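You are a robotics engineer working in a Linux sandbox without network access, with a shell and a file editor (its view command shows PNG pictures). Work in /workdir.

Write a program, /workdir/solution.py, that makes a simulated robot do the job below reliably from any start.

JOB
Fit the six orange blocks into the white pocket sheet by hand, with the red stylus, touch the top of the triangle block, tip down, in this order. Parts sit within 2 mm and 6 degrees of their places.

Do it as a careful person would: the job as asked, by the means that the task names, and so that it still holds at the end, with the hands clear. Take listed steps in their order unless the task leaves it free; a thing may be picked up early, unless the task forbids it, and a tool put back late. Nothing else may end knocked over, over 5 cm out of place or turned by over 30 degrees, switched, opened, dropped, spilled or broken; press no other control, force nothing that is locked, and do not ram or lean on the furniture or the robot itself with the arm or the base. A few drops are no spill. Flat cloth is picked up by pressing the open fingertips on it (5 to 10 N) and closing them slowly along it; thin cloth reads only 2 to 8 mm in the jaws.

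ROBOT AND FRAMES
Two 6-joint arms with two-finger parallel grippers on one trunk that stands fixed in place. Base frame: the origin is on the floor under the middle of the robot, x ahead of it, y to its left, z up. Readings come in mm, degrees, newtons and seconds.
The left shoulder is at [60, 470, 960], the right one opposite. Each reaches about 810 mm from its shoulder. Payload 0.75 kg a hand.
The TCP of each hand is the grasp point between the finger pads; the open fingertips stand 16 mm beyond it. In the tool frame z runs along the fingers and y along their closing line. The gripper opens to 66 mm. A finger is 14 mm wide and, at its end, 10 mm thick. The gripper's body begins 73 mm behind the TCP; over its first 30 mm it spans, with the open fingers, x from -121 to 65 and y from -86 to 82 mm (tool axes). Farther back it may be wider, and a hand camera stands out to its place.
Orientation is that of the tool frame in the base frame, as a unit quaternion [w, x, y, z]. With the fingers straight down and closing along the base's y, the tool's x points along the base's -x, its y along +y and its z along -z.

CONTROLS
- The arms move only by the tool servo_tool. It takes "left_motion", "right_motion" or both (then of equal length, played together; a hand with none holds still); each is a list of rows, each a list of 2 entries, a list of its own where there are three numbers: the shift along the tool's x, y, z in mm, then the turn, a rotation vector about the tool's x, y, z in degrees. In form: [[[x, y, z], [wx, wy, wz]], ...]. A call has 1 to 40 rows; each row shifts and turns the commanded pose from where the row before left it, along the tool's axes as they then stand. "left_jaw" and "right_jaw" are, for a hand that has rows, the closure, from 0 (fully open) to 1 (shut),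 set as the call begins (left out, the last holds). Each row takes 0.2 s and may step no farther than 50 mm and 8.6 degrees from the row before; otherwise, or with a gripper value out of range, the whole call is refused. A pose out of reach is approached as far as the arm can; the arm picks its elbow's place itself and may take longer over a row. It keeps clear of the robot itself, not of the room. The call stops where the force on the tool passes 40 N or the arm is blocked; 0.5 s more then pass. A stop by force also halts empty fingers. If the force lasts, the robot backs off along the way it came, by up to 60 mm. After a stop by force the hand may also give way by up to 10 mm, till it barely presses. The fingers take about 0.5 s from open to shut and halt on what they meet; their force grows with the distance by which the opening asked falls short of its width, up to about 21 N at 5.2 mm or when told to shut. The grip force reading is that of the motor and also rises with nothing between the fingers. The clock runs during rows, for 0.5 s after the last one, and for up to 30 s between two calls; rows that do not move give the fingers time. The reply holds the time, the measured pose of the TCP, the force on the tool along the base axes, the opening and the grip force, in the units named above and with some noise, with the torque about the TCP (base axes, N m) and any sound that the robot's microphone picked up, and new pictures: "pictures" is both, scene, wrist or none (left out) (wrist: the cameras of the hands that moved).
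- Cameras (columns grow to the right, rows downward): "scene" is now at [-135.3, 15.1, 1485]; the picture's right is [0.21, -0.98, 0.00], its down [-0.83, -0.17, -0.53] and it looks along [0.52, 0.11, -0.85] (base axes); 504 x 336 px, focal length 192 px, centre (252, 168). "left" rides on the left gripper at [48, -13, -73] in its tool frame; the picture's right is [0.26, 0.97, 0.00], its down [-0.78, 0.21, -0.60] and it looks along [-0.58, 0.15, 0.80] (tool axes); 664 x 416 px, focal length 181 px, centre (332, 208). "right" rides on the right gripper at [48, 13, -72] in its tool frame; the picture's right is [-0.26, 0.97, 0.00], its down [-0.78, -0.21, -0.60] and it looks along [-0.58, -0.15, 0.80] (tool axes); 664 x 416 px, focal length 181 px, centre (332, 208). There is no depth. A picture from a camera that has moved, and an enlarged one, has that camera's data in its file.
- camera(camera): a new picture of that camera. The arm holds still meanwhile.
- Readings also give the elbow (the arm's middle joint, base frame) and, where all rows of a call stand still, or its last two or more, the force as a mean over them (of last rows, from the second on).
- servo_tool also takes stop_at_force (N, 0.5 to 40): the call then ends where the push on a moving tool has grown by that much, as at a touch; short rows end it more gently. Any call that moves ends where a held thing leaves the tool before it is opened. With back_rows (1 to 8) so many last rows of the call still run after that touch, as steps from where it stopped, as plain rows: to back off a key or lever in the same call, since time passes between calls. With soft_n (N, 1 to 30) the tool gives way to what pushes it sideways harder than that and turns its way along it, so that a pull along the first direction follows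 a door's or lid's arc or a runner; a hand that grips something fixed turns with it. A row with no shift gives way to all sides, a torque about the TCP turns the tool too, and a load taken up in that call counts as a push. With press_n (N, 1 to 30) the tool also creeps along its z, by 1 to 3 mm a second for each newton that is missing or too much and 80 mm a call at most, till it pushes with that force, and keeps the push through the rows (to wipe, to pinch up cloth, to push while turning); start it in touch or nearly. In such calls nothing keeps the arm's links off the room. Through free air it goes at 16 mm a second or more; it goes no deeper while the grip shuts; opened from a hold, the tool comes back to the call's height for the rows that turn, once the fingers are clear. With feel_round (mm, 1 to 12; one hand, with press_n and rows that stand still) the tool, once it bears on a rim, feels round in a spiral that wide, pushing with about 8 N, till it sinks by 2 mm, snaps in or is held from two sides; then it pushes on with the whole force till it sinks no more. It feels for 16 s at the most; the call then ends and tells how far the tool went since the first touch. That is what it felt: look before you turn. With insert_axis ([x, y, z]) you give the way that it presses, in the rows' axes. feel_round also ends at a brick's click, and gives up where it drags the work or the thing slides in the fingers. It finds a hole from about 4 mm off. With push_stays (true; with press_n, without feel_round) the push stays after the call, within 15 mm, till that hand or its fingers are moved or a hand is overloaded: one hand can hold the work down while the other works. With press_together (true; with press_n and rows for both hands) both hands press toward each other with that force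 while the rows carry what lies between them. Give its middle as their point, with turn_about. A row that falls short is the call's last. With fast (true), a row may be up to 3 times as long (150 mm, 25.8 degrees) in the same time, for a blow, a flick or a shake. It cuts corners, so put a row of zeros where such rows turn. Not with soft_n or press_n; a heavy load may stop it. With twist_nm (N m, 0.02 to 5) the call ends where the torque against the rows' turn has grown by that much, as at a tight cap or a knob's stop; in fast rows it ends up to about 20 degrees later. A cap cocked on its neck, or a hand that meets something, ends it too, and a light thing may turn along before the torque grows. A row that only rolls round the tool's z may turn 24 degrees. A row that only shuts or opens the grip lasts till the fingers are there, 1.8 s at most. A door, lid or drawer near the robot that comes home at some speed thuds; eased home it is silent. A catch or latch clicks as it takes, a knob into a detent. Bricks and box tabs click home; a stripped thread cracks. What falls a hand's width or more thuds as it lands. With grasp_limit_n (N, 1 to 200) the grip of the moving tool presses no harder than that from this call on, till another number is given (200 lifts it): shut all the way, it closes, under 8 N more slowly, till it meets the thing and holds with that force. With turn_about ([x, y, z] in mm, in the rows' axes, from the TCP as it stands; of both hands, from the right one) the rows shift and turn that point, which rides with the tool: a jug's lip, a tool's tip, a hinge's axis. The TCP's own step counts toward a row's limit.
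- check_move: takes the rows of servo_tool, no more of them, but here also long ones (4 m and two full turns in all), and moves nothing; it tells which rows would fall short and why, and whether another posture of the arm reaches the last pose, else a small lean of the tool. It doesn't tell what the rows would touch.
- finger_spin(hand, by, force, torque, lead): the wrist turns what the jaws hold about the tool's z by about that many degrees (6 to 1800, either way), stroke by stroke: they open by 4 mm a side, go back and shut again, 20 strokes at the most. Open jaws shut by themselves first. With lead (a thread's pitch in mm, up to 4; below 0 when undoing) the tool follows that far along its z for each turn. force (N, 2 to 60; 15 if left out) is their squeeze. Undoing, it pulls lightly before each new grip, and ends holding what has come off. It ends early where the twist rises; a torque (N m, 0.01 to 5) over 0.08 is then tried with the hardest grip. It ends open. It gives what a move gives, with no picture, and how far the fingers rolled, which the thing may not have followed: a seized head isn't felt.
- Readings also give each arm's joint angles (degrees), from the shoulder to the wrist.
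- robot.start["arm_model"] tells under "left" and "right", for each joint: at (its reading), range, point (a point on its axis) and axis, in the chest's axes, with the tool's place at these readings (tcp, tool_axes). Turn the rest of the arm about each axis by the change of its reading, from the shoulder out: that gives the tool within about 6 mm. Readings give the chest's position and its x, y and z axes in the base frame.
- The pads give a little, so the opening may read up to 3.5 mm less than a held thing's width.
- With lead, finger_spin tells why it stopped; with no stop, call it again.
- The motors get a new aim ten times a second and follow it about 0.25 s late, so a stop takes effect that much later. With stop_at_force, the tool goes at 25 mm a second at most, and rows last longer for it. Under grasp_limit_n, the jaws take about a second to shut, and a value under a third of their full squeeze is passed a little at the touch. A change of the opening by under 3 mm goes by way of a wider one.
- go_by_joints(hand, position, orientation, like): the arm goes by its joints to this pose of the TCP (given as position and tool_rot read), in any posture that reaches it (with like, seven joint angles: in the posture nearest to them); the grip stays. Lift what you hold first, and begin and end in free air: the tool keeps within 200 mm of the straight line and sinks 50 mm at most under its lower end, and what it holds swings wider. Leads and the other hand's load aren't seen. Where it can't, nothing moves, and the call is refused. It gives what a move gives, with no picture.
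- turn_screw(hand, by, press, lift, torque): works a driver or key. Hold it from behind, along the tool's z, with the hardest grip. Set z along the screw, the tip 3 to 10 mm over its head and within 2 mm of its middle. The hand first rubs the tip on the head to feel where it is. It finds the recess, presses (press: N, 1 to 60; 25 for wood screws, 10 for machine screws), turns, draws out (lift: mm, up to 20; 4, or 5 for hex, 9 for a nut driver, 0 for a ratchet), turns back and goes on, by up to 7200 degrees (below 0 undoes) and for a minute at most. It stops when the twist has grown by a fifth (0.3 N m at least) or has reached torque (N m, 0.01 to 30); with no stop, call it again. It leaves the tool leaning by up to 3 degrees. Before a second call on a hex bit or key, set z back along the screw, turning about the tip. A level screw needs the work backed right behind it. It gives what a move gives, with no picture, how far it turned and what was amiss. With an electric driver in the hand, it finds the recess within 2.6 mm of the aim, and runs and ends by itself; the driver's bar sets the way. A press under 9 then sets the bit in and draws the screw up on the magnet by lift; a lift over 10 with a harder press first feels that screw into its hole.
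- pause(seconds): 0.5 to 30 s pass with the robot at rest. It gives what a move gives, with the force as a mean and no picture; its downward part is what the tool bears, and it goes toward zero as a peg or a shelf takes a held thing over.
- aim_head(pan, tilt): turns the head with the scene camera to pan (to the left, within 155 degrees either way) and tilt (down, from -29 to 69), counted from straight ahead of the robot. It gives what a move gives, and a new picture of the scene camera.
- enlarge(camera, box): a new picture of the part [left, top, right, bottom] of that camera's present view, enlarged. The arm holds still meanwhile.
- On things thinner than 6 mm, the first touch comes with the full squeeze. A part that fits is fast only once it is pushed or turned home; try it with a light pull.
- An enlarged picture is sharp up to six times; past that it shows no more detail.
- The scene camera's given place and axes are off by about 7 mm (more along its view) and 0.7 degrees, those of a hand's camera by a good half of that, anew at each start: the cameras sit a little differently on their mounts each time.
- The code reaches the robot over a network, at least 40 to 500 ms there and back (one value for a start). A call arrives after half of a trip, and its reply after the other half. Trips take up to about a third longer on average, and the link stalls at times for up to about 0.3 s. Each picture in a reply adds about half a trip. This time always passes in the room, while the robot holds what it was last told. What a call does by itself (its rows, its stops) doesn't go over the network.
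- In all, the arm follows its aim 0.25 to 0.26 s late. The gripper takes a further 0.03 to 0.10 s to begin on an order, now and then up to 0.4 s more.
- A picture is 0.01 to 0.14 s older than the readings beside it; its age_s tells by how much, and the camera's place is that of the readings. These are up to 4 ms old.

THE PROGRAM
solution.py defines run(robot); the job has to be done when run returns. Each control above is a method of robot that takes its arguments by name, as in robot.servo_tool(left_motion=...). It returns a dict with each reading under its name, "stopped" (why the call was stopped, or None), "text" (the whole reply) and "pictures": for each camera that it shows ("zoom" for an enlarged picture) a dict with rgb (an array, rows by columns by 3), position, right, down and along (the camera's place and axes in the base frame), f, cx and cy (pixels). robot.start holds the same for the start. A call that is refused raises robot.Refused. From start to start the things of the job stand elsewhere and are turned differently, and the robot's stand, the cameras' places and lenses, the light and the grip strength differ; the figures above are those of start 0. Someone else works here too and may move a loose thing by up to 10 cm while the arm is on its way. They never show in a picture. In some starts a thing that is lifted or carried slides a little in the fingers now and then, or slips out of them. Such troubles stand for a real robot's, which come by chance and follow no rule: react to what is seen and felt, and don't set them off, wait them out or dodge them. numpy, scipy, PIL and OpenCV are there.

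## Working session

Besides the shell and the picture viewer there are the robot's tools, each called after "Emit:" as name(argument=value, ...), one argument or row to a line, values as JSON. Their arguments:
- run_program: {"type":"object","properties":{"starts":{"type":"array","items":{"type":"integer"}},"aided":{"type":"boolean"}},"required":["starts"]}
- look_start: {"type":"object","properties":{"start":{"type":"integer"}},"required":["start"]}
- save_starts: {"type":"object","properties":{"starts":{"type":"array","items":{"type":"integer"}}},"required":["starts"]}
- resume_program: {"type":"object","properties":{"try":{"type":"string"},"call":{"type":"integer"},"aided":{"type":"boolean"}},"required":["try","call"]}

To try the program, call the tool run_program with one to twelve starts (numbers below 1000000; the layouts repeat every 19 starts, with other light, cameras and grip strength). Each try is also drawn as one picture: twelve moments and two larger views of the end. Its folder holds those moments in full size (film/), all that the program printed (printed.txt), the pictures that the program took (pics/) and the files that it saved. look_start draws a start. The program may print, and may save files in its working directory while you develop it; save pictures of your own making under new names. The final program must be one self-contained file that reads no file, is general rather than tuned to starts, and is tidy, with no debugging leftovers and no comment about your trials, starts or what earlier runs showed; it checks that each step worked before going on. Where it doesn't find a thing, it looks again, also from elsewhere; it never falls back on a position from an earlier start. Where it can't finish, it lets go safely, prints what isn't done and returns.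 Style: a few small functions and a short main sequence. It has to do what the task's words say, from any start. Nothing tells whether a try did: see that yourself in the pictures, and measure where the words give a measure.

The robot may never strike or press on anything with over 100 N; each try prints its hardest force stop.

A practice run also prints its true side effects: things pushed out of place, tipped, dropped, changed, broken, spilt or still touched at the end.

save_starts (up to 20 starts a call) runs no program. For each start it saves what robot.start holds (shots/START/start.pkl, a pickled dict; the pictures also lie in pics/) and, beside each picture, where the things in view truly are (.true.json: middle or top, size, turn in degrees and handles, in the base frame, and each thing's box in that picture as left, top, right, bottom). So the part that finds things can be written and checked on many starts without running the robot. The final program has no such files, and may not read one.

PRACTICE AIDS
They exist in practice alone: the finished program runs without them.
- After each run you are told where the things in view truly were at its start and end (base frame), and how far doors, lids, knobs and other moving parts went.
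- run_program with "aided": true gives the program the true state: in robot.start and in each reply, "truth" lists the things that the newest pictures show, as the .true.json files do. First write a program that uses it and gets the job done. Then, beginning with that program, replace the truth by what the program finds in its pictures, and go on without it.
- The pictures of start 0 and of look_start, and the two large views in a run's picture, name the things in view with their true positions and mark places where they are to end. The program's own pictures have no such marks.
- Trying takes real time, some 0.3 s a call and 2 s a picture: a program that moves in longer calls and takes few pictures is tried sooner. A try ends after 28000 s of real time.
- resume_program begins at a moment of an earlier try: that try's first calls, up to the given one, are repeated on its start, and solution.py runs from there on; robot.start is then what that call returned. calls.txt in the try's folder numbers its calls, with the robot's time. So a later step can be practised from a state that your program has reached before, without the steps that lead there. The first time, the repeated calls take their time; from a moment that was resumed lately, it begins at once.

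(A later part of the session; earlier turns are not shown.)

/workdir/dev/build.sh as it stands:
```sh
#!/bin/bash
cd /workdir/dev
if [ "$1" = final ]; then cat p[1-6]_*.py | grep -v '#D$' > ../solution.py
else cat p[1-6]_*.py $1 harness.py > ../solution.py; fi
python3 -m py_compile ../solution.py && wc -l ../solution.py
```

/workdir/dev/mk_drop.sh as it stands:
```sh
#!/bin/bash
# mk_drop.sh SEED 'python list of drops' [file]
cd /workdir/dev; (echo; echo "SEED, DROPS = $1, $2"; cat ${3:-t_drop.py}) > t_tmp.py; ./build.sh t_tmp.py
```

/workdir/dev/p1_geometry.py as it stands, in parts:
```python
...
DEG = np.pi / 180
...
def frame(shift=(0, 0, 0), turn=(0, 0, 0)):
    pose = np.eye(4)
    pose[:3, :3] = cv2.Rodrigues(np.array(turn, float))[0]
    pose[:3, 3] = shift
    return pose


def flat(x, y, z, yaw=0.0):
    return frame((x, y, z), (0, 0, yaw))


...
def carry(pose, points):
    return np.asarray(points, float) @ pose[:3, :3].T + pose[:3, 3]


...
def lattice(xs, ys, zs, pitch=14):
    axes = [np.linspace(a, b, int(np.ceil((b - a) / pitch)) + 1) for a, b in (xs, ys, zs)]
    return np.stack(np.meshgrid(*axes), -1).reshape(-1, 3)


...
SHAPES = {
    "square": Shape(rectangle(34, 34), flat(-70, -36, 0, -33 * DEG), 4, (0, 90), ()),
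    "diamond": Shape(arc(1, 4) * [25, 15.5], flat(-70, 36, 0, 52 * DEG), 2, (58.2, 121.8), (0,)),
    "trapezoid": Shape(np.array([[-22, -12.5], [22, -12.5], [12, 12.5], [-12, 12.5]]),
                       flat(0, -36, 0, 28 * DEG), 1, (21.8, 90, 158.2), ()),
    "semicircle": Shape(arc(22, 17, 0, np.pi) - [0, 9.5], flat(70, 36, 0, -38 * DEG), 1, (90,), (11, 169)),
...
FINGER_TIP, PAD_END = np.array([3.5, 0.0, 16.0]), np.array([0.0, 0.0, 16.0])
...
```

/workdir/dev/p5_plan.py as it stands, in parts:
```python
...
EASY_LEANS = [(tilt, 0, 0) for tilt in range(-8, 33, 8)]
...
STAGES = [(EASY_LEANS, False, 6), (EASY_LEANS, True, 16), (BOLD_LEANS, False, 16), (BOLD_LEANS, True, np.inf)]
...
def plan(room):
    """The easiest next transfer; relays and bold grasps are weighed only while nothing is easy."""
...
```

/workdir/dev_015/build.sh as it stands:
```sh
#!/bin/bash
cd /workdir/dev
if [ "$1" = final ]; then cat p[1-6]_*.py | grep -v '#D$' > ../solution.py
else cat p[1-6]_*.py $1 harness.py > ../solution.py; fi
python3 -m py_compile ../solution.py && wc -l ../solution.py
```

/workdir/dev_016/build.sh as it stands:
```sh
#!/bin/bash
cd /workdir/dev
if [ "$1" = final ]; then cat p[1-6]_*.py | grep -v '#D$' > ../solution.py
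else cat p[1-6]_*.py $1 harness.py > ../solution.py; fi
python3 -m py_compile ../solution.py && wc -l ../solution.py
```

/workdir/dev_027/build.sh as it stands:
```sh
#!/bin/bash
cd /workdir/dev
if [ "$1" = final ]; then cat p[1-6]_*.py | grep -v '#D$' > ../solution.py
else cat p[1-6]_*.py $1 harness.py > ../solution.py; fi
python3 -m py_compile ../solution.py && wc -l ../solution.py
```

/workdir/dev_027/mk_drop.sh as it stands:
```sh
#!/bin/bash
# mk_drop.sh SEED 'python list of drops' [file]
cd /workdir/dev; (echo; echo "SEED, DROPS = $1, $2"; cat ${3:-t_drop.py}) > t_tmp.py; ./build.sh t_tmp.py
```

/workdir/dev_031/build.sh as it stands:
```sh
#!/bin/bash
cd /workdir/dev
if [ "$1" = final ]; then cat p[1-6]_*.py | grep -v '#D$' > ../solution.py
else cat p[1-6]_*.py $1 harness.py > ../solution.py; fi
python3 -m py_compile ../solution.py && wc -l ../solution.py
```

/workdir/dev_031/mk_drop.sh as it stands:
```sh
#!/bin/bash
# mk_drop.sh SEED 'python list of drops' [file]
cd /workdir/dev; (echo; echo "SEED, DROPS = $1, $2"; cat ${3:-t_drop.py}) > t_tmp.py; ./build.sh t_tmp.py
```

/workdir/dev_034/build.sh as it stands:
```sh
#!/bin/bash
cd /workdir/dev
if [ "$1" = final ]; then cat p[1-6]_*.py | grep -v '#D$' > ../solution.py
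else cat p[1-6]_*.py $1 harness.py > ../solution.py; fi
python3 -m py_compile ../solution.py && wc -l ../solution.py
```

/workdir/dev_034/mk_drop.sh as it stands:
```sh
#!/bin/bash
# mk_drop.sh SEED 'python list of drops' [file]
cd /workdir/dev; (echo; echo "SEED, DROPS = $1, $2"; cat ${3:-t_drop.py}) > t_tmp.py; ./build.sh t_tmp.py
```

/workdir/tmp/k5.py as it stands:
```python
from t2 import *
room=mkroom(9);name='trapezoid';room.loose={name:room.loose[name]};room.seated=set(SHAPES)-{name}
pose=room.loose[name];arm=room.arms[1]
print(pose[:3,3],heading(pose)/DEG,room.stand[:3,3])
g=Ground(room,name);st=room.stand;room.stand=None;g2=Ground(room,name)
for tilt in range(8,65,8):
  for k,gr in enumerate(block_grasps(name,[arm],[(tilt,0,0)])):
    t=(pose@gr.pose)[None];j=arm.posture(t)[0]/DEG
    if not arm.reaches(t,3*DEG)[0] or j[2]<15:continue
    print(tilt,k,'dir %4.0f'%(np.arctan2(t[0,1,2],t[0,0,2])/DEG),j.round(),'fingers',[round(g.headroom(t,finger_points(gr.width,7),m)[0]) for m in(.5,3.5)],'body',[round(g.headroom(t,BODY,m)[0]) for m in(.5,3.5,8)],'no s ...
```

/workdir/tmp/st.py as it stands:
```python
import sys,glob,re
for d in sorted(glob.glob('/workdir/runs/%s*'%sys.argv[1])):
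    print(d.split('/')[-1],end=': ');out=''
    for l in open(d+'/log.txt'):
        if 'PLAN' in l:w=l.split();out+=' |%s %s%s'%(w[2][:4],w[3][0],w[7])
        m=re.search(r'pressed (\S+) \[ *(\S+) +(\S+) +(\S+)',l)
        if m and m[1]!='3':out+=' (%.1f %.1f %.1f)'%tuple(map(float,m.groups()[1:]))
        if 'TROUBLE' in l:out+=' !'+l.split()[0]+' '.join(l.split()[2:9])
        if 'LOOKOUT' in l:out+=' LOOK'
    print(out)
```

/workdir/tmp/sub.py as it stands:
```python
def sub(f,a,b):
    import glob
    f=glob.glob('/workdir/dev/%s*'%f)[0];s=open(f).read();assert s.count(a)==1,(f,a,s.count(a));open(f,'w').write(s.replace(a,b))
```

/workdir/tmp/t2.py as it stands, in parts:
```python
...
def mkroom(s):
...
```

View /workdir/tmp/a.png

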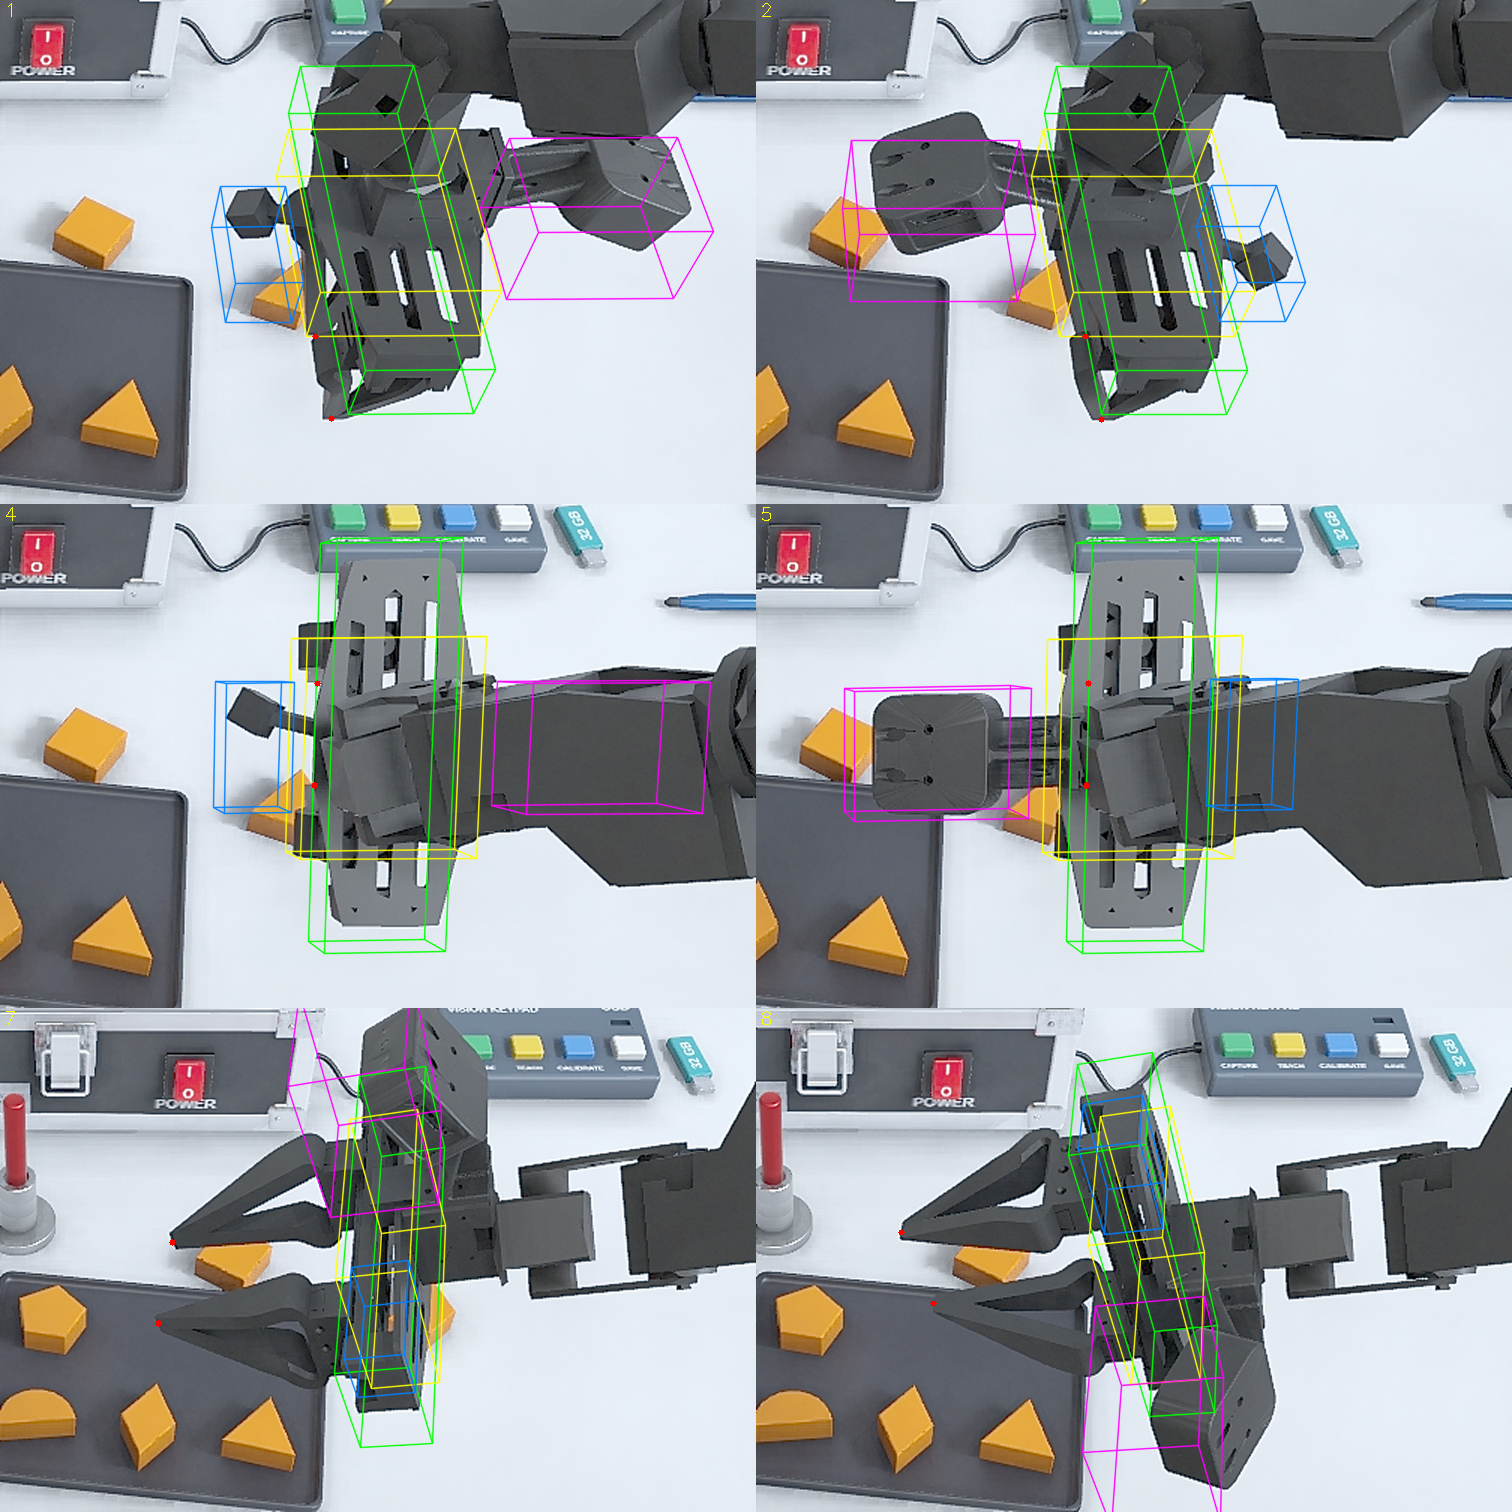

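```bash
cd /workdir/tmp; python3 - <<'E'
from sub import sub
sub('p5','''BODY = np.vstack([lattice((-40, 45), (-88, 88), (-100, -73)),
                  lattice((37, 65), (-27, 27), (-86, -60)),
                  lattice((-121, -51), (-26, 26), (-115, -73)),
''','''BODY = np.vstack([lattice((-24, 24), (-80, 80), (-101, -73)),
                  lattice((-36, 36), (-42, 42), (-101, -73)),
                  lattice((37, 65), (-27, 27), (-86, -60)),
                  lattice((-121, -51), (-26, 26), (-136, -80)),
''')
E
../dev/build.sh; python3 k5.py; cat > k7.py <<'E'
from t2 import *
rng=np.random.default_rng(0)
for k in range(14):
    room=mkroom(9);name='trapezoid';p=room.loose[name]
    d=np.r_[rng.normal(size=2)*3,0,rng.normal()*4*DEG] if k>1 else np.array([[0,0,0,0],[3,5,0,-8*DEG]][k])
    room.loose={name:flat(*d[:3])@p@flat(0,0,0,d[3])};room.seated=set(SHAPES)-{name}
    try:t=plan(room)
    except Trouble:print(d.round(2),'none');continue
    g=t.grasp.pose;print(d.round(2),'cost %.1f tilt %.0f roll %.0f h %.1f w %.1f open %.0f'%(t.cost,np.arcsin(g[2,0])/DEG,np.arcsin(g[2,1])/DEG,carry(g,PAD_END)[2],t.grasp.width,t.opening))
E
python3 k7.py
```

```text
1488 ../solution.py
[ 584. -141.  750.] 119.0 [558. -52. 758.]
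8 0 dir   51 [ 31.  78.  22.   3.  73. -21.] fingers [-86, -86] body [-3, -3, -5] no stand [-3, -3, -5]
8 5 dir    7 [34. 79. 20. -4. 74. 27.] fingers [9, -27] body [-12, -12, -12] no stand [-5, -5, -7]
16 0 dir   51 [ 30.  69.  41.   7.  55. -24.] fingers [-86, -86] body [5, 5, 1] no stand [5, 5, 1]
16 5 dir    7 [35. 70. 39. -9. 57. 32.] fingers [9, 9] body [-12, -12, -12] no stand [12, 12, 12]
24 0 dir   51 [ 29.  64.  53.  13.  41. -30.] fingers [-86, -86] body [8, 8, 3] no stand [8, 8, 3]
24 5 dir    7 [ 36.  65.  52. -17.  44.  39.] fingers [9, 9] body [-10, -10, -10] no stand [37, 31, 31]
32 0 dir   51 [ 28.  60.  63.  25.  29. -42.] fingers [-86, -86] body [12, 12, 6] no stand [12, 12, 6]
32 5 dir    7 [ 38.  62.  61. -30.  33.  52.] fingers [9, 9] body [34, -7, -7] no stand [34, 34, 34]
40 0 dir   51 [ 27.  59.  70.  50.  20. -67.] fingers [-86, -86] body [30, 30, 10] no stand [30, 30, 10]
40 5 dir    7 [ 39.  60.  68. -52.  26.  74.] fingers [9, 9] body [26, 26, 21] no stand [26, 26, 21]
48 0 dir   51 [  26.   59.   76.   89.   19. -107.] fingers [-86, -86] body [17, 17, 8] no stand [17, 17, 8]
48 5 dir    7 [ 40.  60.  73. -81.  24. 104.] fingers [9, 9] body [13, 13, 8] no stand [13, 13, 8]
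56 0 dir   51 [  25.   60.   80.  119.   25. -137.] fingers [-86, -86] body [3, 3, -6] no stand [3, 3, -6]
56 5 dir    7 [  42.   61.   77. -106.   29.  129.] fingers [9, 9] body [-1, -1, -6] no stand [-1, -1, -6]
64 5 dir    7 [  43.   63.   79. -121.   38.  144.] fingers [7, 7] body [-14, -19, -19] no stand [-14, -19, -19]
[0 0 0 0] cost 17.9 tilt -40 roll 0 h 13.5 w 40.9 open 55
[ 3.    5.    0.   -0.14] cost 22.4 tilt -23 roll 12 h 11.8 w 40.9 open 55
[ 0.38 -0.4   0.    0.04] cost 18.1 tilt -40 roll 0 h 13.5 w 40.9 open 55
[ 0.31 -1.61  0.    0.03] cost 18.0 tilt -40 roll 0 h 13.5 w 40.9 open 55
[ 3.91  2.84  0.   -0.05] cost 22.3 tilt -23 roll 12 h 11.8 w 40.9 open 55
[-3.8  -1.87  0.    0.  ] cost 17.9 tilt -40 roll 0 h 13.5 w 40.9 open 55
[-6.98 -0.66  0.   -0.09] cost 17.8 tilt -40 roll 0 h 13.5 w 40.9 open 55
[-2.2  -1.63  0.   -0.02] cost 17.9 tilt -40 roll 0 h 13.5 w 40.9 open 55
[ 1.23  3.13  0.   -0.01] cost 17.8 tilt -40 roll 0 h 13.5 w 40.9 open 55
[ 4.1  -2.    0.    0.02] cost 18.0 tilt -40 roll 0 h 13.5 w 40.9 open 55
[ 2.71  0.28  0.   -0.05] cost 22.3 tilt -23 roll 12 h 11.8 w 40.9 open 55
[-2.77 -1.37  0.    0.02] cost 18.0 tilt -40 roll 0 h 13.5 w 40.9 open 55
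[-3.03 -0.63  0.   -0.01] cost 17.9 tilt -40 roll 0 h 13.5 w 40.9 open 55
[1.62 0.64 0.   0.02] cost 18.0 tilt -40 roll 0 h 13.5 w 40.9 open 55
```

```bash
cd /workdir/tmp; python3 - <<'E'
from sub import sub
sub('p5','(0, -12, 12), (0, 2.5)))','(0, -10, 10), (-4.5, 0, 2.5)))')
sub('p5','(tilt / 16) ** 2 + abs(roll) / 2))','(tilt / 16) ** 2 + abs(roll)))')
E
../dev/build.sh; sed -i 's/range(14)/range(24)/; s/rng.normal(size=2)\*3,0,rng.normal()\*4\*DEG/rng.normal(size=2)*4,0,rng.normal()*8*DEG/' k7.py; time python3 k7.py
```

```text
1488 ../solution.py
[0 0 0 0] cost 8.9 tilt -40 roll 0 h 9.0 w 40.9 open 55
[ 3.    5.    0.   -0.14] none
[ 0.5  -0.53  0.    0.09] cost 13.1 tilt -32 roll 0 h 12.7 w 40.9 open 55
[ 0.42 -2.14  0.    0.05] cost 9.3 tilt -40 roll 0 h 9.0 w 40.9 open 55
[ 5.22  3.79  0.   -0.1 ] cost 28.5 tilt -48 roll 0 h 16.7 w 40.9 open 55
[-5.06 -2.49  0.    0.01] cost 9.0 tilt -40 roll 0 h 9.0 w 40.9 open 55
[-9.3  -0.88  0.   -0.17] cost 8.0 tilt -32 roll 0 h 8.2 w 40.9 open 55
[-2.93 -2.18  0.   -0.04] cost 8.8 tilt -40 roll 0 h 9.0 w 40.9 open 55
[ 1.65  4.17  0.   -0.02] cost 28.6 tilt -48 roll 0 h 16.7 w 40.9 open 55
[ 5.47 -2.66  0.    0.05] cost 9.2 tilt -40 roll 0 h 9.0 w 40.9 open 55
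[ 3.61  0.38  0.   -0.1 ] cost 28.5 tilt -48 roll 0 h 16.7 w 40.9 open 55
[-3.69 -1.83  0.    0.03] cost 13.1 tilt -32 roll 0 h 12.7 w 40.9 open 55
[-4.04 -0.84  0.   -0.02] cost 8.9 tilt -40 roll 0 h 9.0 w 40.9 open 55
[2.16 0.86 0.   0.05] cost 9.2 tilt -40 roll 0 h 9.0 w 40.9 open 55
[-2.62 -0.52  0.    0.11] cost 13.1 tilt -32 roll 0 h 12.7 w 40.9 open 55
[ 5.97 -5.04  0.    0.21] cost 13.9 tilt -24 roll 0 h 11.8 w 40.9 open 55
[5.38 3.13 0.   0.04] cost 9.0 tilt -40 roll 0 h 9.0 w 40.9 open 55
[-1.26  5.83  0.    0.27] cost 9.4 tilt -24 roll 0 h 11.8 w 40.9 open 55
[7.21 5.26 0.   0.05] cost 29.1 tilt -48 roll 0 h 16.7 w 40.9 open 55
[-4.83 -0.02  0.    0.09] cost 13.1 tilt -32 roll 0 h 12.7 w 40.9 open 55
[-5.15  1.58  0.    0.06] cost 13.1 tilt -32 roll 0 h 12.7 w 40.9 open 55
[ 2.78 -4.74  0.   -0.09] cost 28.5 tilt -48 roll 0 h 16.7 w 40.9 open 55
[-1.75 -4.68  0.    0.24] cost 9.4 tilt -24 roll 0 h 11.8 w 40.9 open 55
[-1.98  1.32  0.   -0.04] cost 8.8 tilt -40 roll 0 h 9.0 w 40.9 open 55
real	1m36.552s
user	1m35.339s
sys	0m0.763s
```

```bash
cd /workdir/tmp; python3 - <<'E'
from sub import sub
sub('p5','''# Tilt and roll of the hand in degrees, and how much higher than usual it grips.''','''# How many degrees the hand is tilted and turned askew, and how much higher than usual it grips.''')
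sub('p5','''BOLD_LEANS = list(itertools.product(range(-16, 49, 8), (0, -10, 10), (-4.5, 0, 2.5)))''',
'''BOLD_LEANS = [(tilt, askew, higher) for tilt in range(-16, 49, 8) for askew in (0, -10, 10)
              for higher in (-4.5, 0, 2.5) if higher + abs(tilt) / 8 <= 5]''')
sub('p5','''with the hand tilted about that line and rolled across it."""''','''with the hand tilted about that line."""''')
sub('p5','for arm, (tilt, roll, higher) in','for arm, (tilt, askew, higher) in')
sub('p5','''            tips = frame((middle, (y.max() + y.min()) / 2, height), (roll * DEG, 0, 0))''','''            tips = flat(middle, (y.max() + y.min()) / 2, height, askew * DEG)''')
sub('p5','(tilt / 16) ** 2 + abs(roll)))','(tilt / 16) ** 2 + abs(askew) / 2))')
E
../dev/build.sh; sed -i "s/np.arcsin(g\[2,1\])\/DEG/np.arctan2(g[1,1],g[0,1])\/DEG%180/; s/roll %.0f/line %.0f/" k7.py;  sed -i 's/def old_fp.*/def old_fp(gap,spare=0):return new_fp(gap+spare,0)/' k4.py; (python3 k7.py > k7.txt; timeout 400 python3 k4.py 1 60 > k4c.txt) & timeout 500 python3 k4.py 2 60 > k4d.txt; wait; cat k7.txt; cat k4c.txt k4d.txt | wc -l;  grep -h old k4c.txt k4d.txt
```

```text
1489 ../solution.py
[0 0 0 0] cost 8.9 tilt -40 line 158 h 9.0 w 40.9 open 55
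[ 3.    5.    0.   -0.14] cost 19.0 tilt -40 line 168 h 9.0 w 40.9 open 55
[ 0.5  -0.53  0.    0.09] cost 13.1 tilt -32 line 158 h 12.7 w 40.9 open 55
[ 0.42 -2.14  0.    0.05] cost 9.3 tilt -40 line 158 h 9.0 w 40.9 open 55
[ 5.22  3.79  0.   -0.1 ] cost 19.3 tilt -40 line 168 h 9.0 w 40.9 open 55
[-5.06 -2.49  0.    0.01] cost 9.0 tilt -40 line 158 h 9.0 w 40.9 open 55
[-9.3  -0.88  0.   -0.17] cost 8.0 tilt -32 line 22 h 8.2 w 40.9 open 55
[-2.93 -2.18  0.   -0.04] cost 8.8 tilt -40 line 158 h 9.0 w 40.9 open 55
[ 1.65  4.17  0.   -0.02] cost 14.1 tilt -32 line 168 h 8.2 w 40.9 open 55
[ 5.47 -2.66  0.    0.05] cost 9.2 tilt -40 line 158 h 9.0 w 40.9 open 55
[ 3.61  0.38  0.   -0.1 ] cost 19.4 tilt -40 line 168 h 9.0 w 40.9 open 55
[-3.69 -1.83  0.    0.03] cost 13.1 tilt -32 line 158 h 12.7 w 40.9 open 55
[-4.04 -0.84  0.   -0.02] cost 8.9 tilt -40 line 158 h 9.0 w 40.9 open 55
[2.16 0.86 0.   0.05] cost 9.2 tilt -40 line 158 h 9.0 w 40.9 open 55
[-2.62 -0.52  0.    0.11] cost 13.1 tilt -32 line 158 h 12.7 w 40.9 open 55
[ 5.97 -5.04  0.    0.21] cost 13.9 tilt -24 line 158 h 11.8 w 40.9 open 55
[5.38 3.13 0.   0.04] cost 9.0 tilt -40 line 158 h 9.0 w 40.9 open 55
[-1.26  5.83  0.    0.27] cost 9.4 tilt -24 line 158 h 11.8 w 40.9 open 55
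[7.21 5.26 0.   0.05] cost 20.6 tilt -32 line 168 h 8.2 w 40.9 open 48
[-4.83 -0.02  0.    0.09] cost 13.1 tilt -32 line 158 h 12.7 w 40.9 open 55
[-5.15  1.58  0.    0.06] cost 13.1 tilt -32 line 158 h 12.7 w 40.9 open 55
[ 2.78 -4.74  0.   -0.09] cost 14.1 tilt -32 line 168 h 8.2 w 40.9 open 55
[-1.75 -4.68  0.    0.24] cost 9.4 tilt -24 line 158 h 11.8 w 40.9 open 55
[-1.98  1.32  0.   -0.04] cost 8.8 tilt -40 line 158 h 9.0 w 40.9 open 55
120
4 semicircle [195. -83.] gap<8 31 old 31
17 square [584. -25.] gap<8 29 old 29
10 triangle [ 199. -272.] gap<8 21 old 21
10 semicircle [202. -65.] gap<2 22 old 22
18 trapezoid [ 622. -174.] gap<8 22 old 22
12 square [554. -42.] gap<16 18 old 18
```

```bash
cd /workdir; cat > dev/t_askew.py <<'E'

EASY_LEANS[:] = [(tilt, askew, higher) for tilt in range(-8, 33, 8) for askew in (-10, 10) for higher in (-4.5, 0)]
STAGES[0] = (EASY_LEANS, False, 11)
STAGES[1] = (EASY_LEANS, True, 26)
E
dev/build.sh t_askew.py
```

```text
1493 ../solution.py
```

Emit:
run_program(
  starts=[1,2],
)

```text
start 1: the program ran to its end; ended at 651 s after 346 calls; force stops 0; side effects: none; picture: runs/037_start1/film.png
truly, at the start (base frame, mm): square block middle [482.0, -48.0, 763.0], turned -90.0 degrees; triangle block middle [347.0, -161.0, 759.0], turned -136.0 degrees; semicircle block middle [421.0, 24.0, 763.0], turned -84.0 degrees; pentagon block middle [491.0, 16.0, 763.0], turned -101.0 degrees; diamond block middle [322.0, 22.0, 759.0], turned 108.0 degrees; trapezoid block middle [428.0, -208.0, 759.0], turned 16.0 degrees; red stylus middle [581.0, -42.0, 808.0], turned -100.0 degrees; pocket sheet middle [455.0, 195.0, 756.0], turned -90.0 degrees; block tray middle [448.0, -44.0, 754.0], turned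 -96.0 degrees; carrying handle middle [619.0, 165.0, 789.0], turned to -0.0 degrees (shut 0.0, open 90.0); right latch lever middle [621.0, 5.0, 822.0], turned to -0.0 degrees (shut 0.0, open 110.0); right latch loop middle [621.0, 5.0, 809.0], turned to 0.0 degrees (shut 0.0, open 170.0); stylus stand middle [581.0, -42.0, 772.0], turned -100.0 degrees; left latch lever middle [621.0, 325.0, 822.0], turned to -0.0 degrees (shut 0.0, open 110.0); left latch loop middle [621.0, 325.0, 809.0], turned to 0.0 degrees (shut 0.0, open 170.0); power switch middle [623.0, -73.0, 805.0], turned to 12.0 degrees (shut -12.0, open 12.0)
truly, at the end (base frame, mm): square block middle [420.0, 263.0, 765.0], turned -123.0 degrees; triangle block middle [492.0, 188.0, 765.0], turned 174.0 degrees; semicircle block middle [494.0, 123.0, 765.0], turned -129.0 degrees; pentagon block middle [423.0, 124.0, 765.0], turned -70.0 degrees; diamond block middle [492.0, 264.0, 765.0], turned 142.0 degrees; trapezoid block middle [420.0, 193.0, 765.0], turned -63.0 degrees; red stylus middle [581.0, -42.0, 808.0], turned -102.0 degrees; left latch lever middle [621.0, 325.0, 822.0], turned to -0.0 degrees (shut 0.0, open 110.0); left latch loop middle [621.0, 325.0, 809.0], turned to 0.0 degrees (shut 0.0, open 170.0); pocket sheet middle [456.0, 193.0, 756.0], turned -90.0 degrees; touch pointer middle [635.0, -525.0, 755.0], turned -90.0 degrees
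truly, parts that move: carrying handle turns from 0 (shut) to 90 (open) degrees: -0 at the start, -0 to -0 on the way, -0 at the end; right latch lever turns from 0 (shut) to 110 (open) degrees: -0 at the start, -0 to -0 on the way, -0 at the end; right latch loop turns from 0 (shut) to 170 (open) degrees: 0 at the start, 0 to 0 on the way, 0 at the end; left latch lever turns from 0 (shut) to 110 (open) degrees: -0 at the start, -0 to -0 on the way, -0 at the end; left latch loop turns from 0 (shut) to 170 (open) degrees: 0 at the start, 0 to 0 on the way, 0 at the end; power switch turns from -12 (shut) to 12 (open) degrees: 12 at the start, 12 to 12 on the way, 12 at the end; stop button rim turns from 0 (shut) to 50 (open) degrees: -0 at the start, -0 to -0 on the way, -0 at the end; emergency stop button slides from 0 (shut) to 4 (open) mm: -0 at the start, -0 to -0 on the way, -0 at the end
Trouble: the trapezoid block is not where it was seen
Done.
real time 830 s, calls 346, pictures 130

start 2: the program ran to its end; ended at 687 s after 365 calls; force stops 0; side effects: none; picture: runs/037_start2/film.png
truly, at the start (base frame, mm): square block middle [471.0, -141.0, 763.0], turned -85.0 degrees; triangle block middle [331.0, -167.0, 759.0], turned 167.0 degrees; semicircle block middle [324.0, -94.0, 759.0], turned 96.0 degrees; pentagon block middle [473.0, -77.0, 763.0], turned -96.0 degrees; diamond block middle [401.0, -140.0, 763.0], turned -7.0 degrees; trapezoid block middle [446.0, -207.0, 763.0], turned 9.0 degrees; red stylus middle [559.0, -64.0, 808.0], turned -101.0 degrees; block tray middle [436.0, -140.0, 754.0], turned -91.0 degrees; power switch middle [623.0, -173.0, 805.0], turned to 12.0 degrees (shut -12.0, open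 12.0); stop button rim middle [689.0, -196.0, 854.0], turned to -0.0 degrees (shut 0.0, open 50.0); emergency stop button middle [689.0, -196.0, 854.0], slid to -0.0 (shut 0.0, open 4.0); right latch lever middle [621.0, -95.0, 822.0], turned to -0.0 degrees (shut 0.0, open 110.0); right latch loop middle [621.0, -95.0, 809.0], turned to 0.0 degrees (shut 0.0, open 170.0); pocket sheet middle [455.0, 95.0, 756.0], turned -90.0 degrees; keypad cord middle [682.0, -300.0, 760.0]; capture key middle [686.0, -369.0, 776.0], slid to -0.0 (shut 0.0, open 3.0)
truly, at the end (base frame, mm): square block middle [419.0, 166.0, 765.0], turned 147.0 degrees; triangle block middle [497.0, 97.0, 765.0], turned -66.0 degrees; semicircle block middle [493.0, 24.0, 765.0], turned -127.0 degrees; pentagon block middle [422.0, 26.0, 765.0], turned -70.0 degrees; diamond block middle [492.0, 165.0, 765.0], turned -38.0 degrees; trapezoid block middle [419.0, 96.0, 765.0], turned -62.0 degrees; red stylus middle [558.0, -62.0, 808.0], turned -99.0 degrees; block tray middle [436.0, -140.0, 754.0], turned -91.0 degrees
truly, parts that move: power switch turns from -12 (shut) to 12 (open) degrees: 12 at the start, 12 to 12 on the way, 12 at the end; stop button rim turns from 0 (shut) to 50 (open) degrees: -0 at the start, -0 to -0 on the way, -0 at the end; emergency stop button slides from 0 (shut) to 4 (open) mm: -0 at the start, -0 to -0 on the way, -0 at the end; right latch lever turns from 0 (shut) to 110 (open) degrees: -0 at the start, -0 to -0 on the way, -0 at the end; right latch loop turns from 0 (shut) to 170 (open) degrees: 0 at the start, 0 to 0 on the way, 0 at the end; capture key slides from 0 (shut) to 3 (open) mm: -0 at the start, -0 to -0 on the way, -0 at the end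; left latch lever turns from 0 (shut) to 110 (open) degrees: -0 at the start, -0 to -0 on the way, -0 at the end; carrying handle turns from 0 (shut) to 90 (open) degrees: -0 at the start, -0 to -0 on the way, -0 at the end
Trouble: the fingers did not close as planned
Trouble: the fingers did not close as planned
Trouble: the fingers did not close as planned
Done.
real time 881 s, calls 365, pictures 142
```

```bash
cd /workdir; for d in runs/037*; do grep -A14 "PLAN" $d/log.txt | grep -E "PLAN|gripped|TROUBLE|held" | awk '/PLAN/{n=0;printf "\n%s %s %s %s ",$3,$4,$8,$NF} /gripped/{printf "gap %s of %s ",$4,$6} /held/&&n++==0{$1=$2=$3="";printf "%s",$0} /TROUBLE/{printf "%s",$0}'; done; echo; python3 tmp/st.py 037
```

```text
diamond left 0 755.61] gap 25.0 of 26.3    0.84 gap 25.0 [ 2.95 -0.1 0.01 -0.05 -0.01 -11.26]
semicircle left 0 755.61] gap 21.0 of 22.0    0.87 gap 21.0 [ 1.3 1.8 -0.17 0.02 -0.01 14.73]
pentagon left 16 755.61] gap 38.0 of 38.0    1.00 gap 38.0 [ 1.57 1.79 0.62 0.04 -0.07 0.1 ]
triangle right 0 relay gap 35.1 of 35.2    0.98 gap 35.1 [ 0.96 0.01 0.24 -0.01 0.07 -0.34]
triangle left 8 755.61] gap 34.9 of 35.2    0.94 gap 34.9 [ 0.28 -0.29 -0.29 -0.1 -0.11 -0.95]
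trapezoid right 0 relay [207] TROUBLE the trapezoid block is not where it was seen
square left 24 755.61] gap 32.9 of 34.0    0.87 gap 32.9 [ 0.18 -1.92 1.31 0.17 1.76 9.27]
trapezoid right 0 relay gap 40.4 of 40.9    0.98 gap 40.4 [-0.21 0.19 0.06 -0.01 -0.01 0.16]
trapezoid left 8 755.61] gap 24.1 of 25.0    0.91 gap 24.1 [-2.77 -1.41 0.02 0.07 -0.01 12.36]
stylus left 44 773.61] gap 11.0 of 12.5 
pentagon right 8 751.24] gap 37.9 of 38.0    0.96 gap 37.9 [ 0.98 -0.04 0.24 0.01 -0.09 0.09]
trapezoid right 24 751.24] gap 40.7 of 40.9    0.98 gap 40.7 [-0.73 -0.59 -0.16 -0.13 0.1 -0.13]
semicircle right 24 751.24] gap 21.1 of 22.0    0.97 gap 21.1 [-0.93 0.74 1.28 0.03 0.02 7.2 ]
triangle right 8 relay gap 34.6 of 35.3    0.98 gap 34.6 [-0.41 0.53 0.72 -0.01 0.02 -3.47]
triangle left 0 751.24] gap 35.3 of 35.3    0.88 gap 35.3 [ 0.37 0.11 0.91 0. -0.2 -0.34]
diamond right 8 relay gap 25.4 of 26.3    0.98 gap 25.4 [ 1.31 -1.11 0.33 0.02 0.06 11.22]
diamond left 0 751.24] gap 25.5 of 26.3    1.00 gap 25.5 [ 2.43 -0.09 0.2 -0.01 -0.02 -11.35]
square right 16 relay gap 33.2 of 34.0    1.00 gap 33.2 [-1.78 -0.54 1.22 1.96 0.2 11.52]
square left 0 751.24] gap 35.1 of 34.0 [261] TROUBLE the fingers did not close as planned
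square left 0 751.24] gap 35.3 of 34.0 [277] TROUBLE the fingers did not close as planned
square left 0 751.24] gap 35.0 of 34.0 [293] TROUBLE the fingers did not close as planned
square left 0 751.24] gap 33.4 of 34.0    0.98 gap 33.4 [-0.6 -0.96 0. -0.18 0.03 7.57]
stylus right 40 769.24] gap 7.9 of 12.5    0.98 gap 11.3 [ 0.83 2.79 -0.24 0.42 0.34 0.28]
037_start1:  |diam l0 (-0.1 -0.6 -1.2) |semi l0 (-0.7 0.3 3.5) (-1.5 2.5 4.8) (-0.8 -1.1 -1.2) |pent l16 (-0.2 -0.4 -0.6) |tria r0 |tria l8 (0.1 -0.5 -1.2) |trap r0 ![207]the trapezoid block is not where it |squa l24 (-0.8 0.3 -0.6) |trap r0 |trap l8 (-0.1 -0.2 -0.9) |styl l44 (3.8 -2.1 -1.4) (-0.4 -0.1 3.0) (0.4 -0.1 0.1)
037_start2:  |pent r8 (0.7 -0.0 -0.9) |trap r24 (-1.0 -0.3 -0.2) |semi r24 (-0.7 -0.2 -0.4) |tria r8 |tria l0 (-0.6 0.0 -0.9) |diam r8 |diam l0 (0.1 -0.2 -0.5) |squa r16 |squa l0 ![261]the fingers did not close as planned |squa l0 ![277]the fingers did not close as planned |squa l0 ![293]the fingers did not close as planned |squa l0 (0.0 0.1 -0.5) |styl r40 (-0.1 2.1 -0.3) (-0.4 0.8 -1.6) (-0.6 1.3 0.8)
```

```bash
cd /workdir/tmp; python3 - <<'E'
from sub import sub
sub('p6','grasp.width < 1:','grasp.width < 1.5:')
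E
cd ..; dev/mk_drop.sh 5 '["over", "way"]'
```

```text
1521 ../solution.py
```

Emit:
run_program(
  starts=[47,28,52,9],
)

```text
start 47: the program ran to its end; ended at 1876 s after 873 calls; force stops 0; side effects: none; picture: runs/038_start47/film.png
truly, at the start (base frame, mm): square block middle [465.0, -95.0, 763.0], turned -84.0 degrees; triangle block middle [359.0, -254.0, 759.0], turned 97.0 degrees; semicircle block middle [398.0, -45.0, 763.0], turned 95.0 degrees; pentagon block middle [467.0, -31.0, 763.0], turned -95.0 degrees; diamond block middle [340.0, -113.0, 759.0], turned -124.0 degrees; trapezoid block middle [584.0, -141.0, 759.0], turned 119.0 degrees; red stylus middle [558.0, -52.0, 808.0], turned -89.0 degrees; block tray middle [430.0, -95.0, 754.0], turned -90.0 degrees; pocket sheet middle [455.0, 145.0, 756.0], turned -90.0 degrees; power switch middle [623.0, -123.0, 805.0], turned to 12.0 degrees (shut -12.0, open 12.0); stylus stand middle [558.0, -52.0, 772.0], turned -89.0 degrees; right latch lever middle [621.0, -45.0, 822.0], turned to -0.0 degrees (shut 0.0, open 110.0); stop button rim middle [689.0, -146.0, 854.0], turned to -0.0 degrees (shut 0.0, open 50.0); emergency stop button middle [689.0, -146.0, 854.0], slid to -0.0 (shut 0.0, open 4.0); carrying handle middle [619.0, 115.0, 789.0], turned to -0.0 degrees (shut 0.0, open 90.0); left latch lever middle [621.0, 275.0, 822.0], turned to -0.0 degrees (shut 0.0, open 110.0)
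truly, at the end (base frame, mm): square block middle [421.0, 218.0, 765.0], turned -33.0 degrees; triangle block middle [492.0, 142.0, 765.0], turned 175.0 degrees; semicircle block middle [494.0, 77.0, 765.0], turned -128.0 degrees; pentagon block middle [422.0, 78.0, 765.0], turned -70.0 degrees; diamond block middle [492.0, 218.0, 765.0], turned -38.0 degrees; trapezoid block middle [451.0, -90.0, 766.0], turned 53.0 degrees; red stylus middle [558.0, -52.0, 808.0], turned -89.0 degrees; left latch lever middle [621.0, 275.0, 822.0], turned to -0.0 degrees (shut 0.0, open 110.0); left latch loop middle [621.0, 275.0, 809.0], turned to 0.0 degrees (shut 0.0, open 170.0)
truly, parts that move: power switch turns from -12 (shut) to 12 (open) degrees: 12 at the start, 12 to 12 on the way, 12 at the end; right latch lever turns from 0 (shut) to 110 (open) degrees: -0 at the start, -0 to -0 on the way, -0 at the end; stop button rim turns from 0 (shut) to 50 (open) degrees: -0 at the start, -0 to -0 on the way, -0 at the end; emergency stop button slides from 0 (shut) to 4 (open) mm: -0 at the start, -0 to -0 on the way, -0 at the end; carrying handle turns from 0 (shut) to 90 (open) degrees: -0 at the start, -0 to -0 on the way, -0 at the end; left latch lever turns from 0 (shut) to 110 (open) degrees: -0 at the start, -0 to -0 on the way, -0 at the end; capture key slides from 0 (shut) to 3 (open) mm: -0 at the start, -0 to -0 on the way, -0 at the end; left latch loop turns from 0 (shut) to 170 (open) degrees: 0 at the start, 0 to 0 on the way, 0 at the end
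Trouble: the right arm fell short: stopped in row 15 (right hand): the held thing left the tool; the commanded pose is now the measured one
Trouble: the trapezoid block is not where it was seen
Trouble: the trapezoid block is not where it was seen
Trouble: the trapezoid block is not where it was seen
Trouble: the trapezoid block is not where it was seen
Trouble: the trapezoid block is not where it was seen
Trouble: the trapezoid block is not where it was seen
Trouble: the trapezoid block is not where it was seen
Trouble: the trapezoid block is not where it was seen
Trouble: the trapezoid block is not where it was seen
Trouble: the trapezoid block is not where it was seen
Trouble: the trapezoid block is not where it was seen
Trouble: the trapezoid block is not where it was seen
Trouble: the trapezoid block is not where it was seen
Trouble: the trapezoid block is not where it was seen
Trouble: the trapezoid block is not where it was seen
Trouble: the trapezoid block is not where it was seen
Trouble: the trapezoid block is not where it was seen
Trouble: the trapezoid block is not where it was seen
Trouble: the trapezoid block is not where it was seen
Trouble: the trapezoid block is not where it was seen
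Trouble: the trapezoid block is not where it was seen
Not done: fit the trapezoid block, touch the triangle block
real time 2094 s, calls 873, pictures 406

start 28: the program ran to its end; ended at 1063 s after 500 calls; force stops 0; side effects: none; picture: runs/038_start28/film.png
truly, at the start (base frame, mm): square block middle [465.0, -95.0, 763.0], turned -84.0 degrees; triangle block middle [359.0, -254.0, 759.0], turned 97.0 degrees; semicircle block middle [399.0, -45.0, 763.0], turned 95.0 degrees; pentagon block middle [467.0, -31.0, 763.0], turned -95.0 degrees; diamond block middle [340.0, -113.0, 759.0], turned -124.0 degrees; trapezoid block middle [584.0, -140.0, 759.0], turned 119.0 degrees; red stylus middle [558.0, -52.0, 808.0], turned -89.0 degrees; pocket sheet middle [455.0, 145.0, 756.0], turned -90.0 degrees; block tray middle [430.0, -95.0, 754.0], turned -90.0 degrees; carrying handle middle [619.0, 115.0, 789.0], turned to -0.0 degrees (shut 0.0, open 90.0); left latch lever middle [621.0, 275.0, 822.0], turned to -0.0 degrees (shut 0.0, open 110.0); stylus stand middle [558.0, -52.0, 772.0], turned -89.0 degrees; left latch loop middle [621.0, 275.0, 809.0], turned to 0.0 degrees (shut 0.0, open 170.0); right latch lever middle [621.0, -45.0, 822.0], turned to -0.0 degrees (shut 0.0, open 110.0); power switch middle [623.0, -123.0, 805.0], turned to 12.0 degrees (shut -12.0, open 12.0); stop button rim middle [689.0, -146.0, 854.0], turned to -0.0 degrees (shut 0.0, open 50.0)
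truly, at the end (base frame, mm): square block middle [423.0, 213.0, 765.0], turned -123.0 degrees; triangle block middle [494.0, 137.0, 765.0], turned 174.0 degrees; semicircle block middle [496.0, 73.0, 765.0], turned -128.0 degrees; pentagon block middle [422.0, 71.0, 765.0], turned 146.0 degrees; diamond block middle [494.0, 214.0, 765.0], turned -38.0 degrees; trapezoid block middle [423.0, 143.0, 765.0], turned -62.0 degrees; red stylus middle [560.0, -53.0, 808.0], turned 24.0 degrees; left latch lever middle [621.0, 275.0, 822.0], turned to -0.0 degrees (shut 0.0, open 110.0); left latch loop middle [621.0, 275.0, 809.0], turned to 0.0 degrees (shut 0.0, open 170.0); touch pointer middle [635.0, -575.0, 755.0], turned -90.0 degrees
truly, parts that move: carrying handle turns from 0 (shut) to 90 (open) degrees: -0 at the start, -0 to -0 on the way, -0 at the end; left latch lever turns from 0 (shut) to 110 (open) degrees: -0 at the start, -0 to -0 on the way, -0 at the end; left latch loop turns from 0 (shut) to 170 (open) degrees: 0 at the start, 0 to 0 on the way, 0 at the end; right latch lever turns from 0 (shut) to 110 (open) degrees: -0 at the start, -0 to -0 on the way, -0 at the end; power switch turns from -12 (shut) to 12 (open) degrees: 12 at the start, 12 to 12 on the way, 12 at the end; stop button rim turns from 0 (shut) to 50 (open) degrees: -0 at the start, -0 to -0 on the way, -0 at the end; emergency stop button slides from 0 (shut) to 4 (open) mm: -0 at the start, -0 to -0 on the way, -0 at the end; right latch loop turns from 0 (shut) to 170 (open) degrees: 0 at the start, 0 to 0 on the way, 0 at the end
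Trouble: the pentagon block is not where it was seen
Trouble: let fall for practice
Trouble: let fall for practice
Done.
real time 1181 s, calls 500, pictures 191

start 52: the program ran to its end; ended at 727 s after 381 calls; force stops 0; side effects: none; picture: runs/038_start52/film.png
truly, at the start (base frame, mm): square block middle [465.0, -195.0, 763.0], turned -84.0 degrees; triangle block middle [409.0, -221.0, 763.0], turned -83.0 degrees; semicircle block middle [332.0, -101.0, 759.0], turned 91.0 degrees; pentagon block middle [436.0, -129.0, 763.0], turned 33.0 degrees; diamond block middle [334.0, -185.0, 759.0], turned 96.0 degrees; trapezoid block middle [547.0, -306.0, 759.0], turned -171.0 degrees; pocket sheet middle [455.0, 45.0, 756.0], turned -90.0 degrees; block tray middle [430.0, -195.0, 754.0], turned -90.0 degrees; carrying handle middle [619.0, 15.0, 789.0], turned to -0.0 degrees (shut 0.0, open 90.0); left latch lever middle [621.0, 175.0, 822.0], turned to -0.0 degrees (shut 0.0, open 110.0); left latch loop middle [621.0, 175.0, 809.0], turned to 0.0 degrees (shut 0.0, open 170.0); power switch middle [623.0, -223.0, 805.0], turned to 12.0 degrees (shut -12.0, open 12.0); stylus stand middle [563.0, -204.0, 772.0], turned -88.0 degrees; capture key middle [686.0, -419.0, 776.0], slid to -0.0 (shut 0.0, open 3.0); teach key middle [686.0, -453.0, 776.0], slid to -0.0 (shut 0.0, open 3.0); keypad cord middle [682.0, -350.0, 760.0]
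truly, at the end (base frame, mm): square block middle [420.0, 114.0, 765.0], turned -123.0 degrees; triangle block middle [487.0, 48.0, 765.0], turned 54.0 degrees; semicircle block middle [493.0, -27.0, 765.0], turned -127.0 degrees; pentagon block middle [418.0, -25.0, 765.0], turned 74.0 degrees; diamond block middle [491.0, 115.0, 765.0], turned -37.0 degrees; trapezoid block middle [419.0, 44.0, 765.0], turned -62.0 degrees; red stylus middle [518.0, -3.0, 769.0], turned 61.0 degrees; block tray middle [429.0, -195.0, 754.0], turned -90.0 degrees
truly, parts that move: carrying handle turns from 0 (shut) to 90 (open) degrees: -0 at the start, -0 to -0 on the way, -0 at the end; left latch lever turns from 0 (shut) to 110 (open) degrees: -0 at the start, -0 to -0 on the way, -0 at the end; left latch loop turns from 0 (shut) to 170 (open) degrees: 0 at the start, 0 to 0 on the way, 0 at the end; power switch turns from -12 (shut) to 12 (open) degrees: 12 at the start, 12 to 12 on the way, 12 at the end; capture key slides from 0 (shut) to 3 (open) mm: -0 at the start, -0 to -0 on the way, -0 at the end; teach key slides from 0 (shut) to 3 (open) mm: -0 at the start, -0 to -0 on the way, -0 at the end; calibrate key slides from 0 (shut) to 3 (open) mm: -0 at the start, -0 to -0 on the way, -0 at the end; save key slides from 0 (shut) to 3 (open) mm: -0 at the start, -0 to -0 on the way, -0 at the end
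Trouble: let fall for practice
Trouble: the right arm fell short: stopped in row 11 (right hand): the held thing left the tool; the commanded pose is now the measured one
Trouble: let fall for practice
Stopped: nothing that is left can be seen and reached
Not done: touch the triangle block, put the stylus into its stand
real time 866 s, calls 381, pictures 151

start 9: the program ran to its end; ended at 1063 s after 448 calls; force stops 0; side effects: none; picture: runs/038_start9/film.png
truly, at the start (base frame, mm): square block middle [465.0, -95.0, 763.0], turned -84.0 degrees; triangle block middle [359.0, -254.0, 759.0], turned 97.0 degrees; semicircle block middle [398.0, -45.0, 763.0], turned 95.0 degrees; pentagon block middle [467.0, -31.0, 763.0], turned -95.0 degrees; diamond block middle [340.0, -113.0, 759.0], turned -124.0 degrees; trapezoid block middle [584.0, -141.0, 759.0], turned 119.0 degrees; red stylus middle [558.0, -52.0, 808.0], turned -89.0 degrees; block tray middle [430.0, -95.0, 754.0], turned -90.0 degrees; pocket sheet middle [455.0, 145.0, 756.0], turned -90.0 degrees; stylus stand middle [558.0, -52.0, 772.0], turned -89.0 degrees; right latch lever middle [621.0, -45.0, 822.0], turned to -0.0 degrees (shut 0.0, open 110.0); power switch middle [623.0, -123.0, 805.0], turned to 12.0 degrees (shut -12.0, open 12.0); right latch loop middle [621.0, -45.0, 809.0], turned to 0.0 degrees (shut 0.0, open 170.0); stop button rim middle [689.0, -146.0, 854.0], turned to -0.0 degrees (shut 0.0, open 50.0); emergency stop button middle [689.0, -146.0, 854.0], slid to -0.0 (shut 0.0, open 4.0); carrying handle middle [619.0, 115.0, 789.0], turned to -0.0 degrees (shut 0.0, open 90.0)
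truly, at the end (base frame, mm): square block middle [420.0, 216.0, 765.0], turned 147.0 degrees; triangle block middle [492.0, 140.0, 765.0], turned 174.0 degrees; semicircle block middle [493.0, 75.0, 765.0], turned -127.0 degrees; pentagon block middle [421.0, 76.0, 765.0], turned -70.0 degrees; diamond block middle [491.0, 216.0, 765.0], turned -37.0 degrees; trapezoid block middle [419.0, 146.0, 765.0], turned -62.0 degrees; red stylus middle [561.0, -51.0, 808.0], turned 135.0 degrees; left latch lever middle [621.0, 275.0, 822.0], turned to -0.0 degrees (shut 0.0, open 110.0); left latch loop middle [621.0, 275.0, 809.0], turned to 0.0 degrees (shut 0.0, open 170.0); touch pointer middle [635.0, -575.0, 755.0], turned -90.0 degrees
truly, parts that move: right latch lever turns from 0 (shut) to 110 (open) degrees: -0 at the start, -0 to -0 on the way, -0 at the end; power switch turns from -12 (shut) to 12 (open) degrees: 12 at the start, 12 to 12 on the way, 12 at the end; right latch loop turns from 0 (shut) to 170 (open) degrees: 0 at the start, 0 to 0 on the way, 0 at the end; stop button rim turns from 0 (shut) to 50 (open) degrees: -0 at the start, -0 to -0 on the way, -0 at the end; emergency stop button slides from 0 (shut) to 4 (open) mm: -0 at the start, -0 to -0 on the way, -0 at the end; carrying handle turns from 0 (shut) to 90 (open) degrees: -0 at the start, -0 to -0 on the way, -0 at the end; left latch lever turns from 0 (shut) to 110 (open) degrees: -0 at the start, -0 to -0 on the way, -0 at the end; left latch loop turns from 0 (shut) to 170 (open) degrees: 0 at the start, 0 to 0 on the way, 0 at the end
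Trouble: the semicircle block is not where it was seen
Trouble: the fingers did not close as planned
Trouble: let fall for practice
Trouble: let fall for practice
Done.
real time 1147 s, calls 448, pictures 178
```

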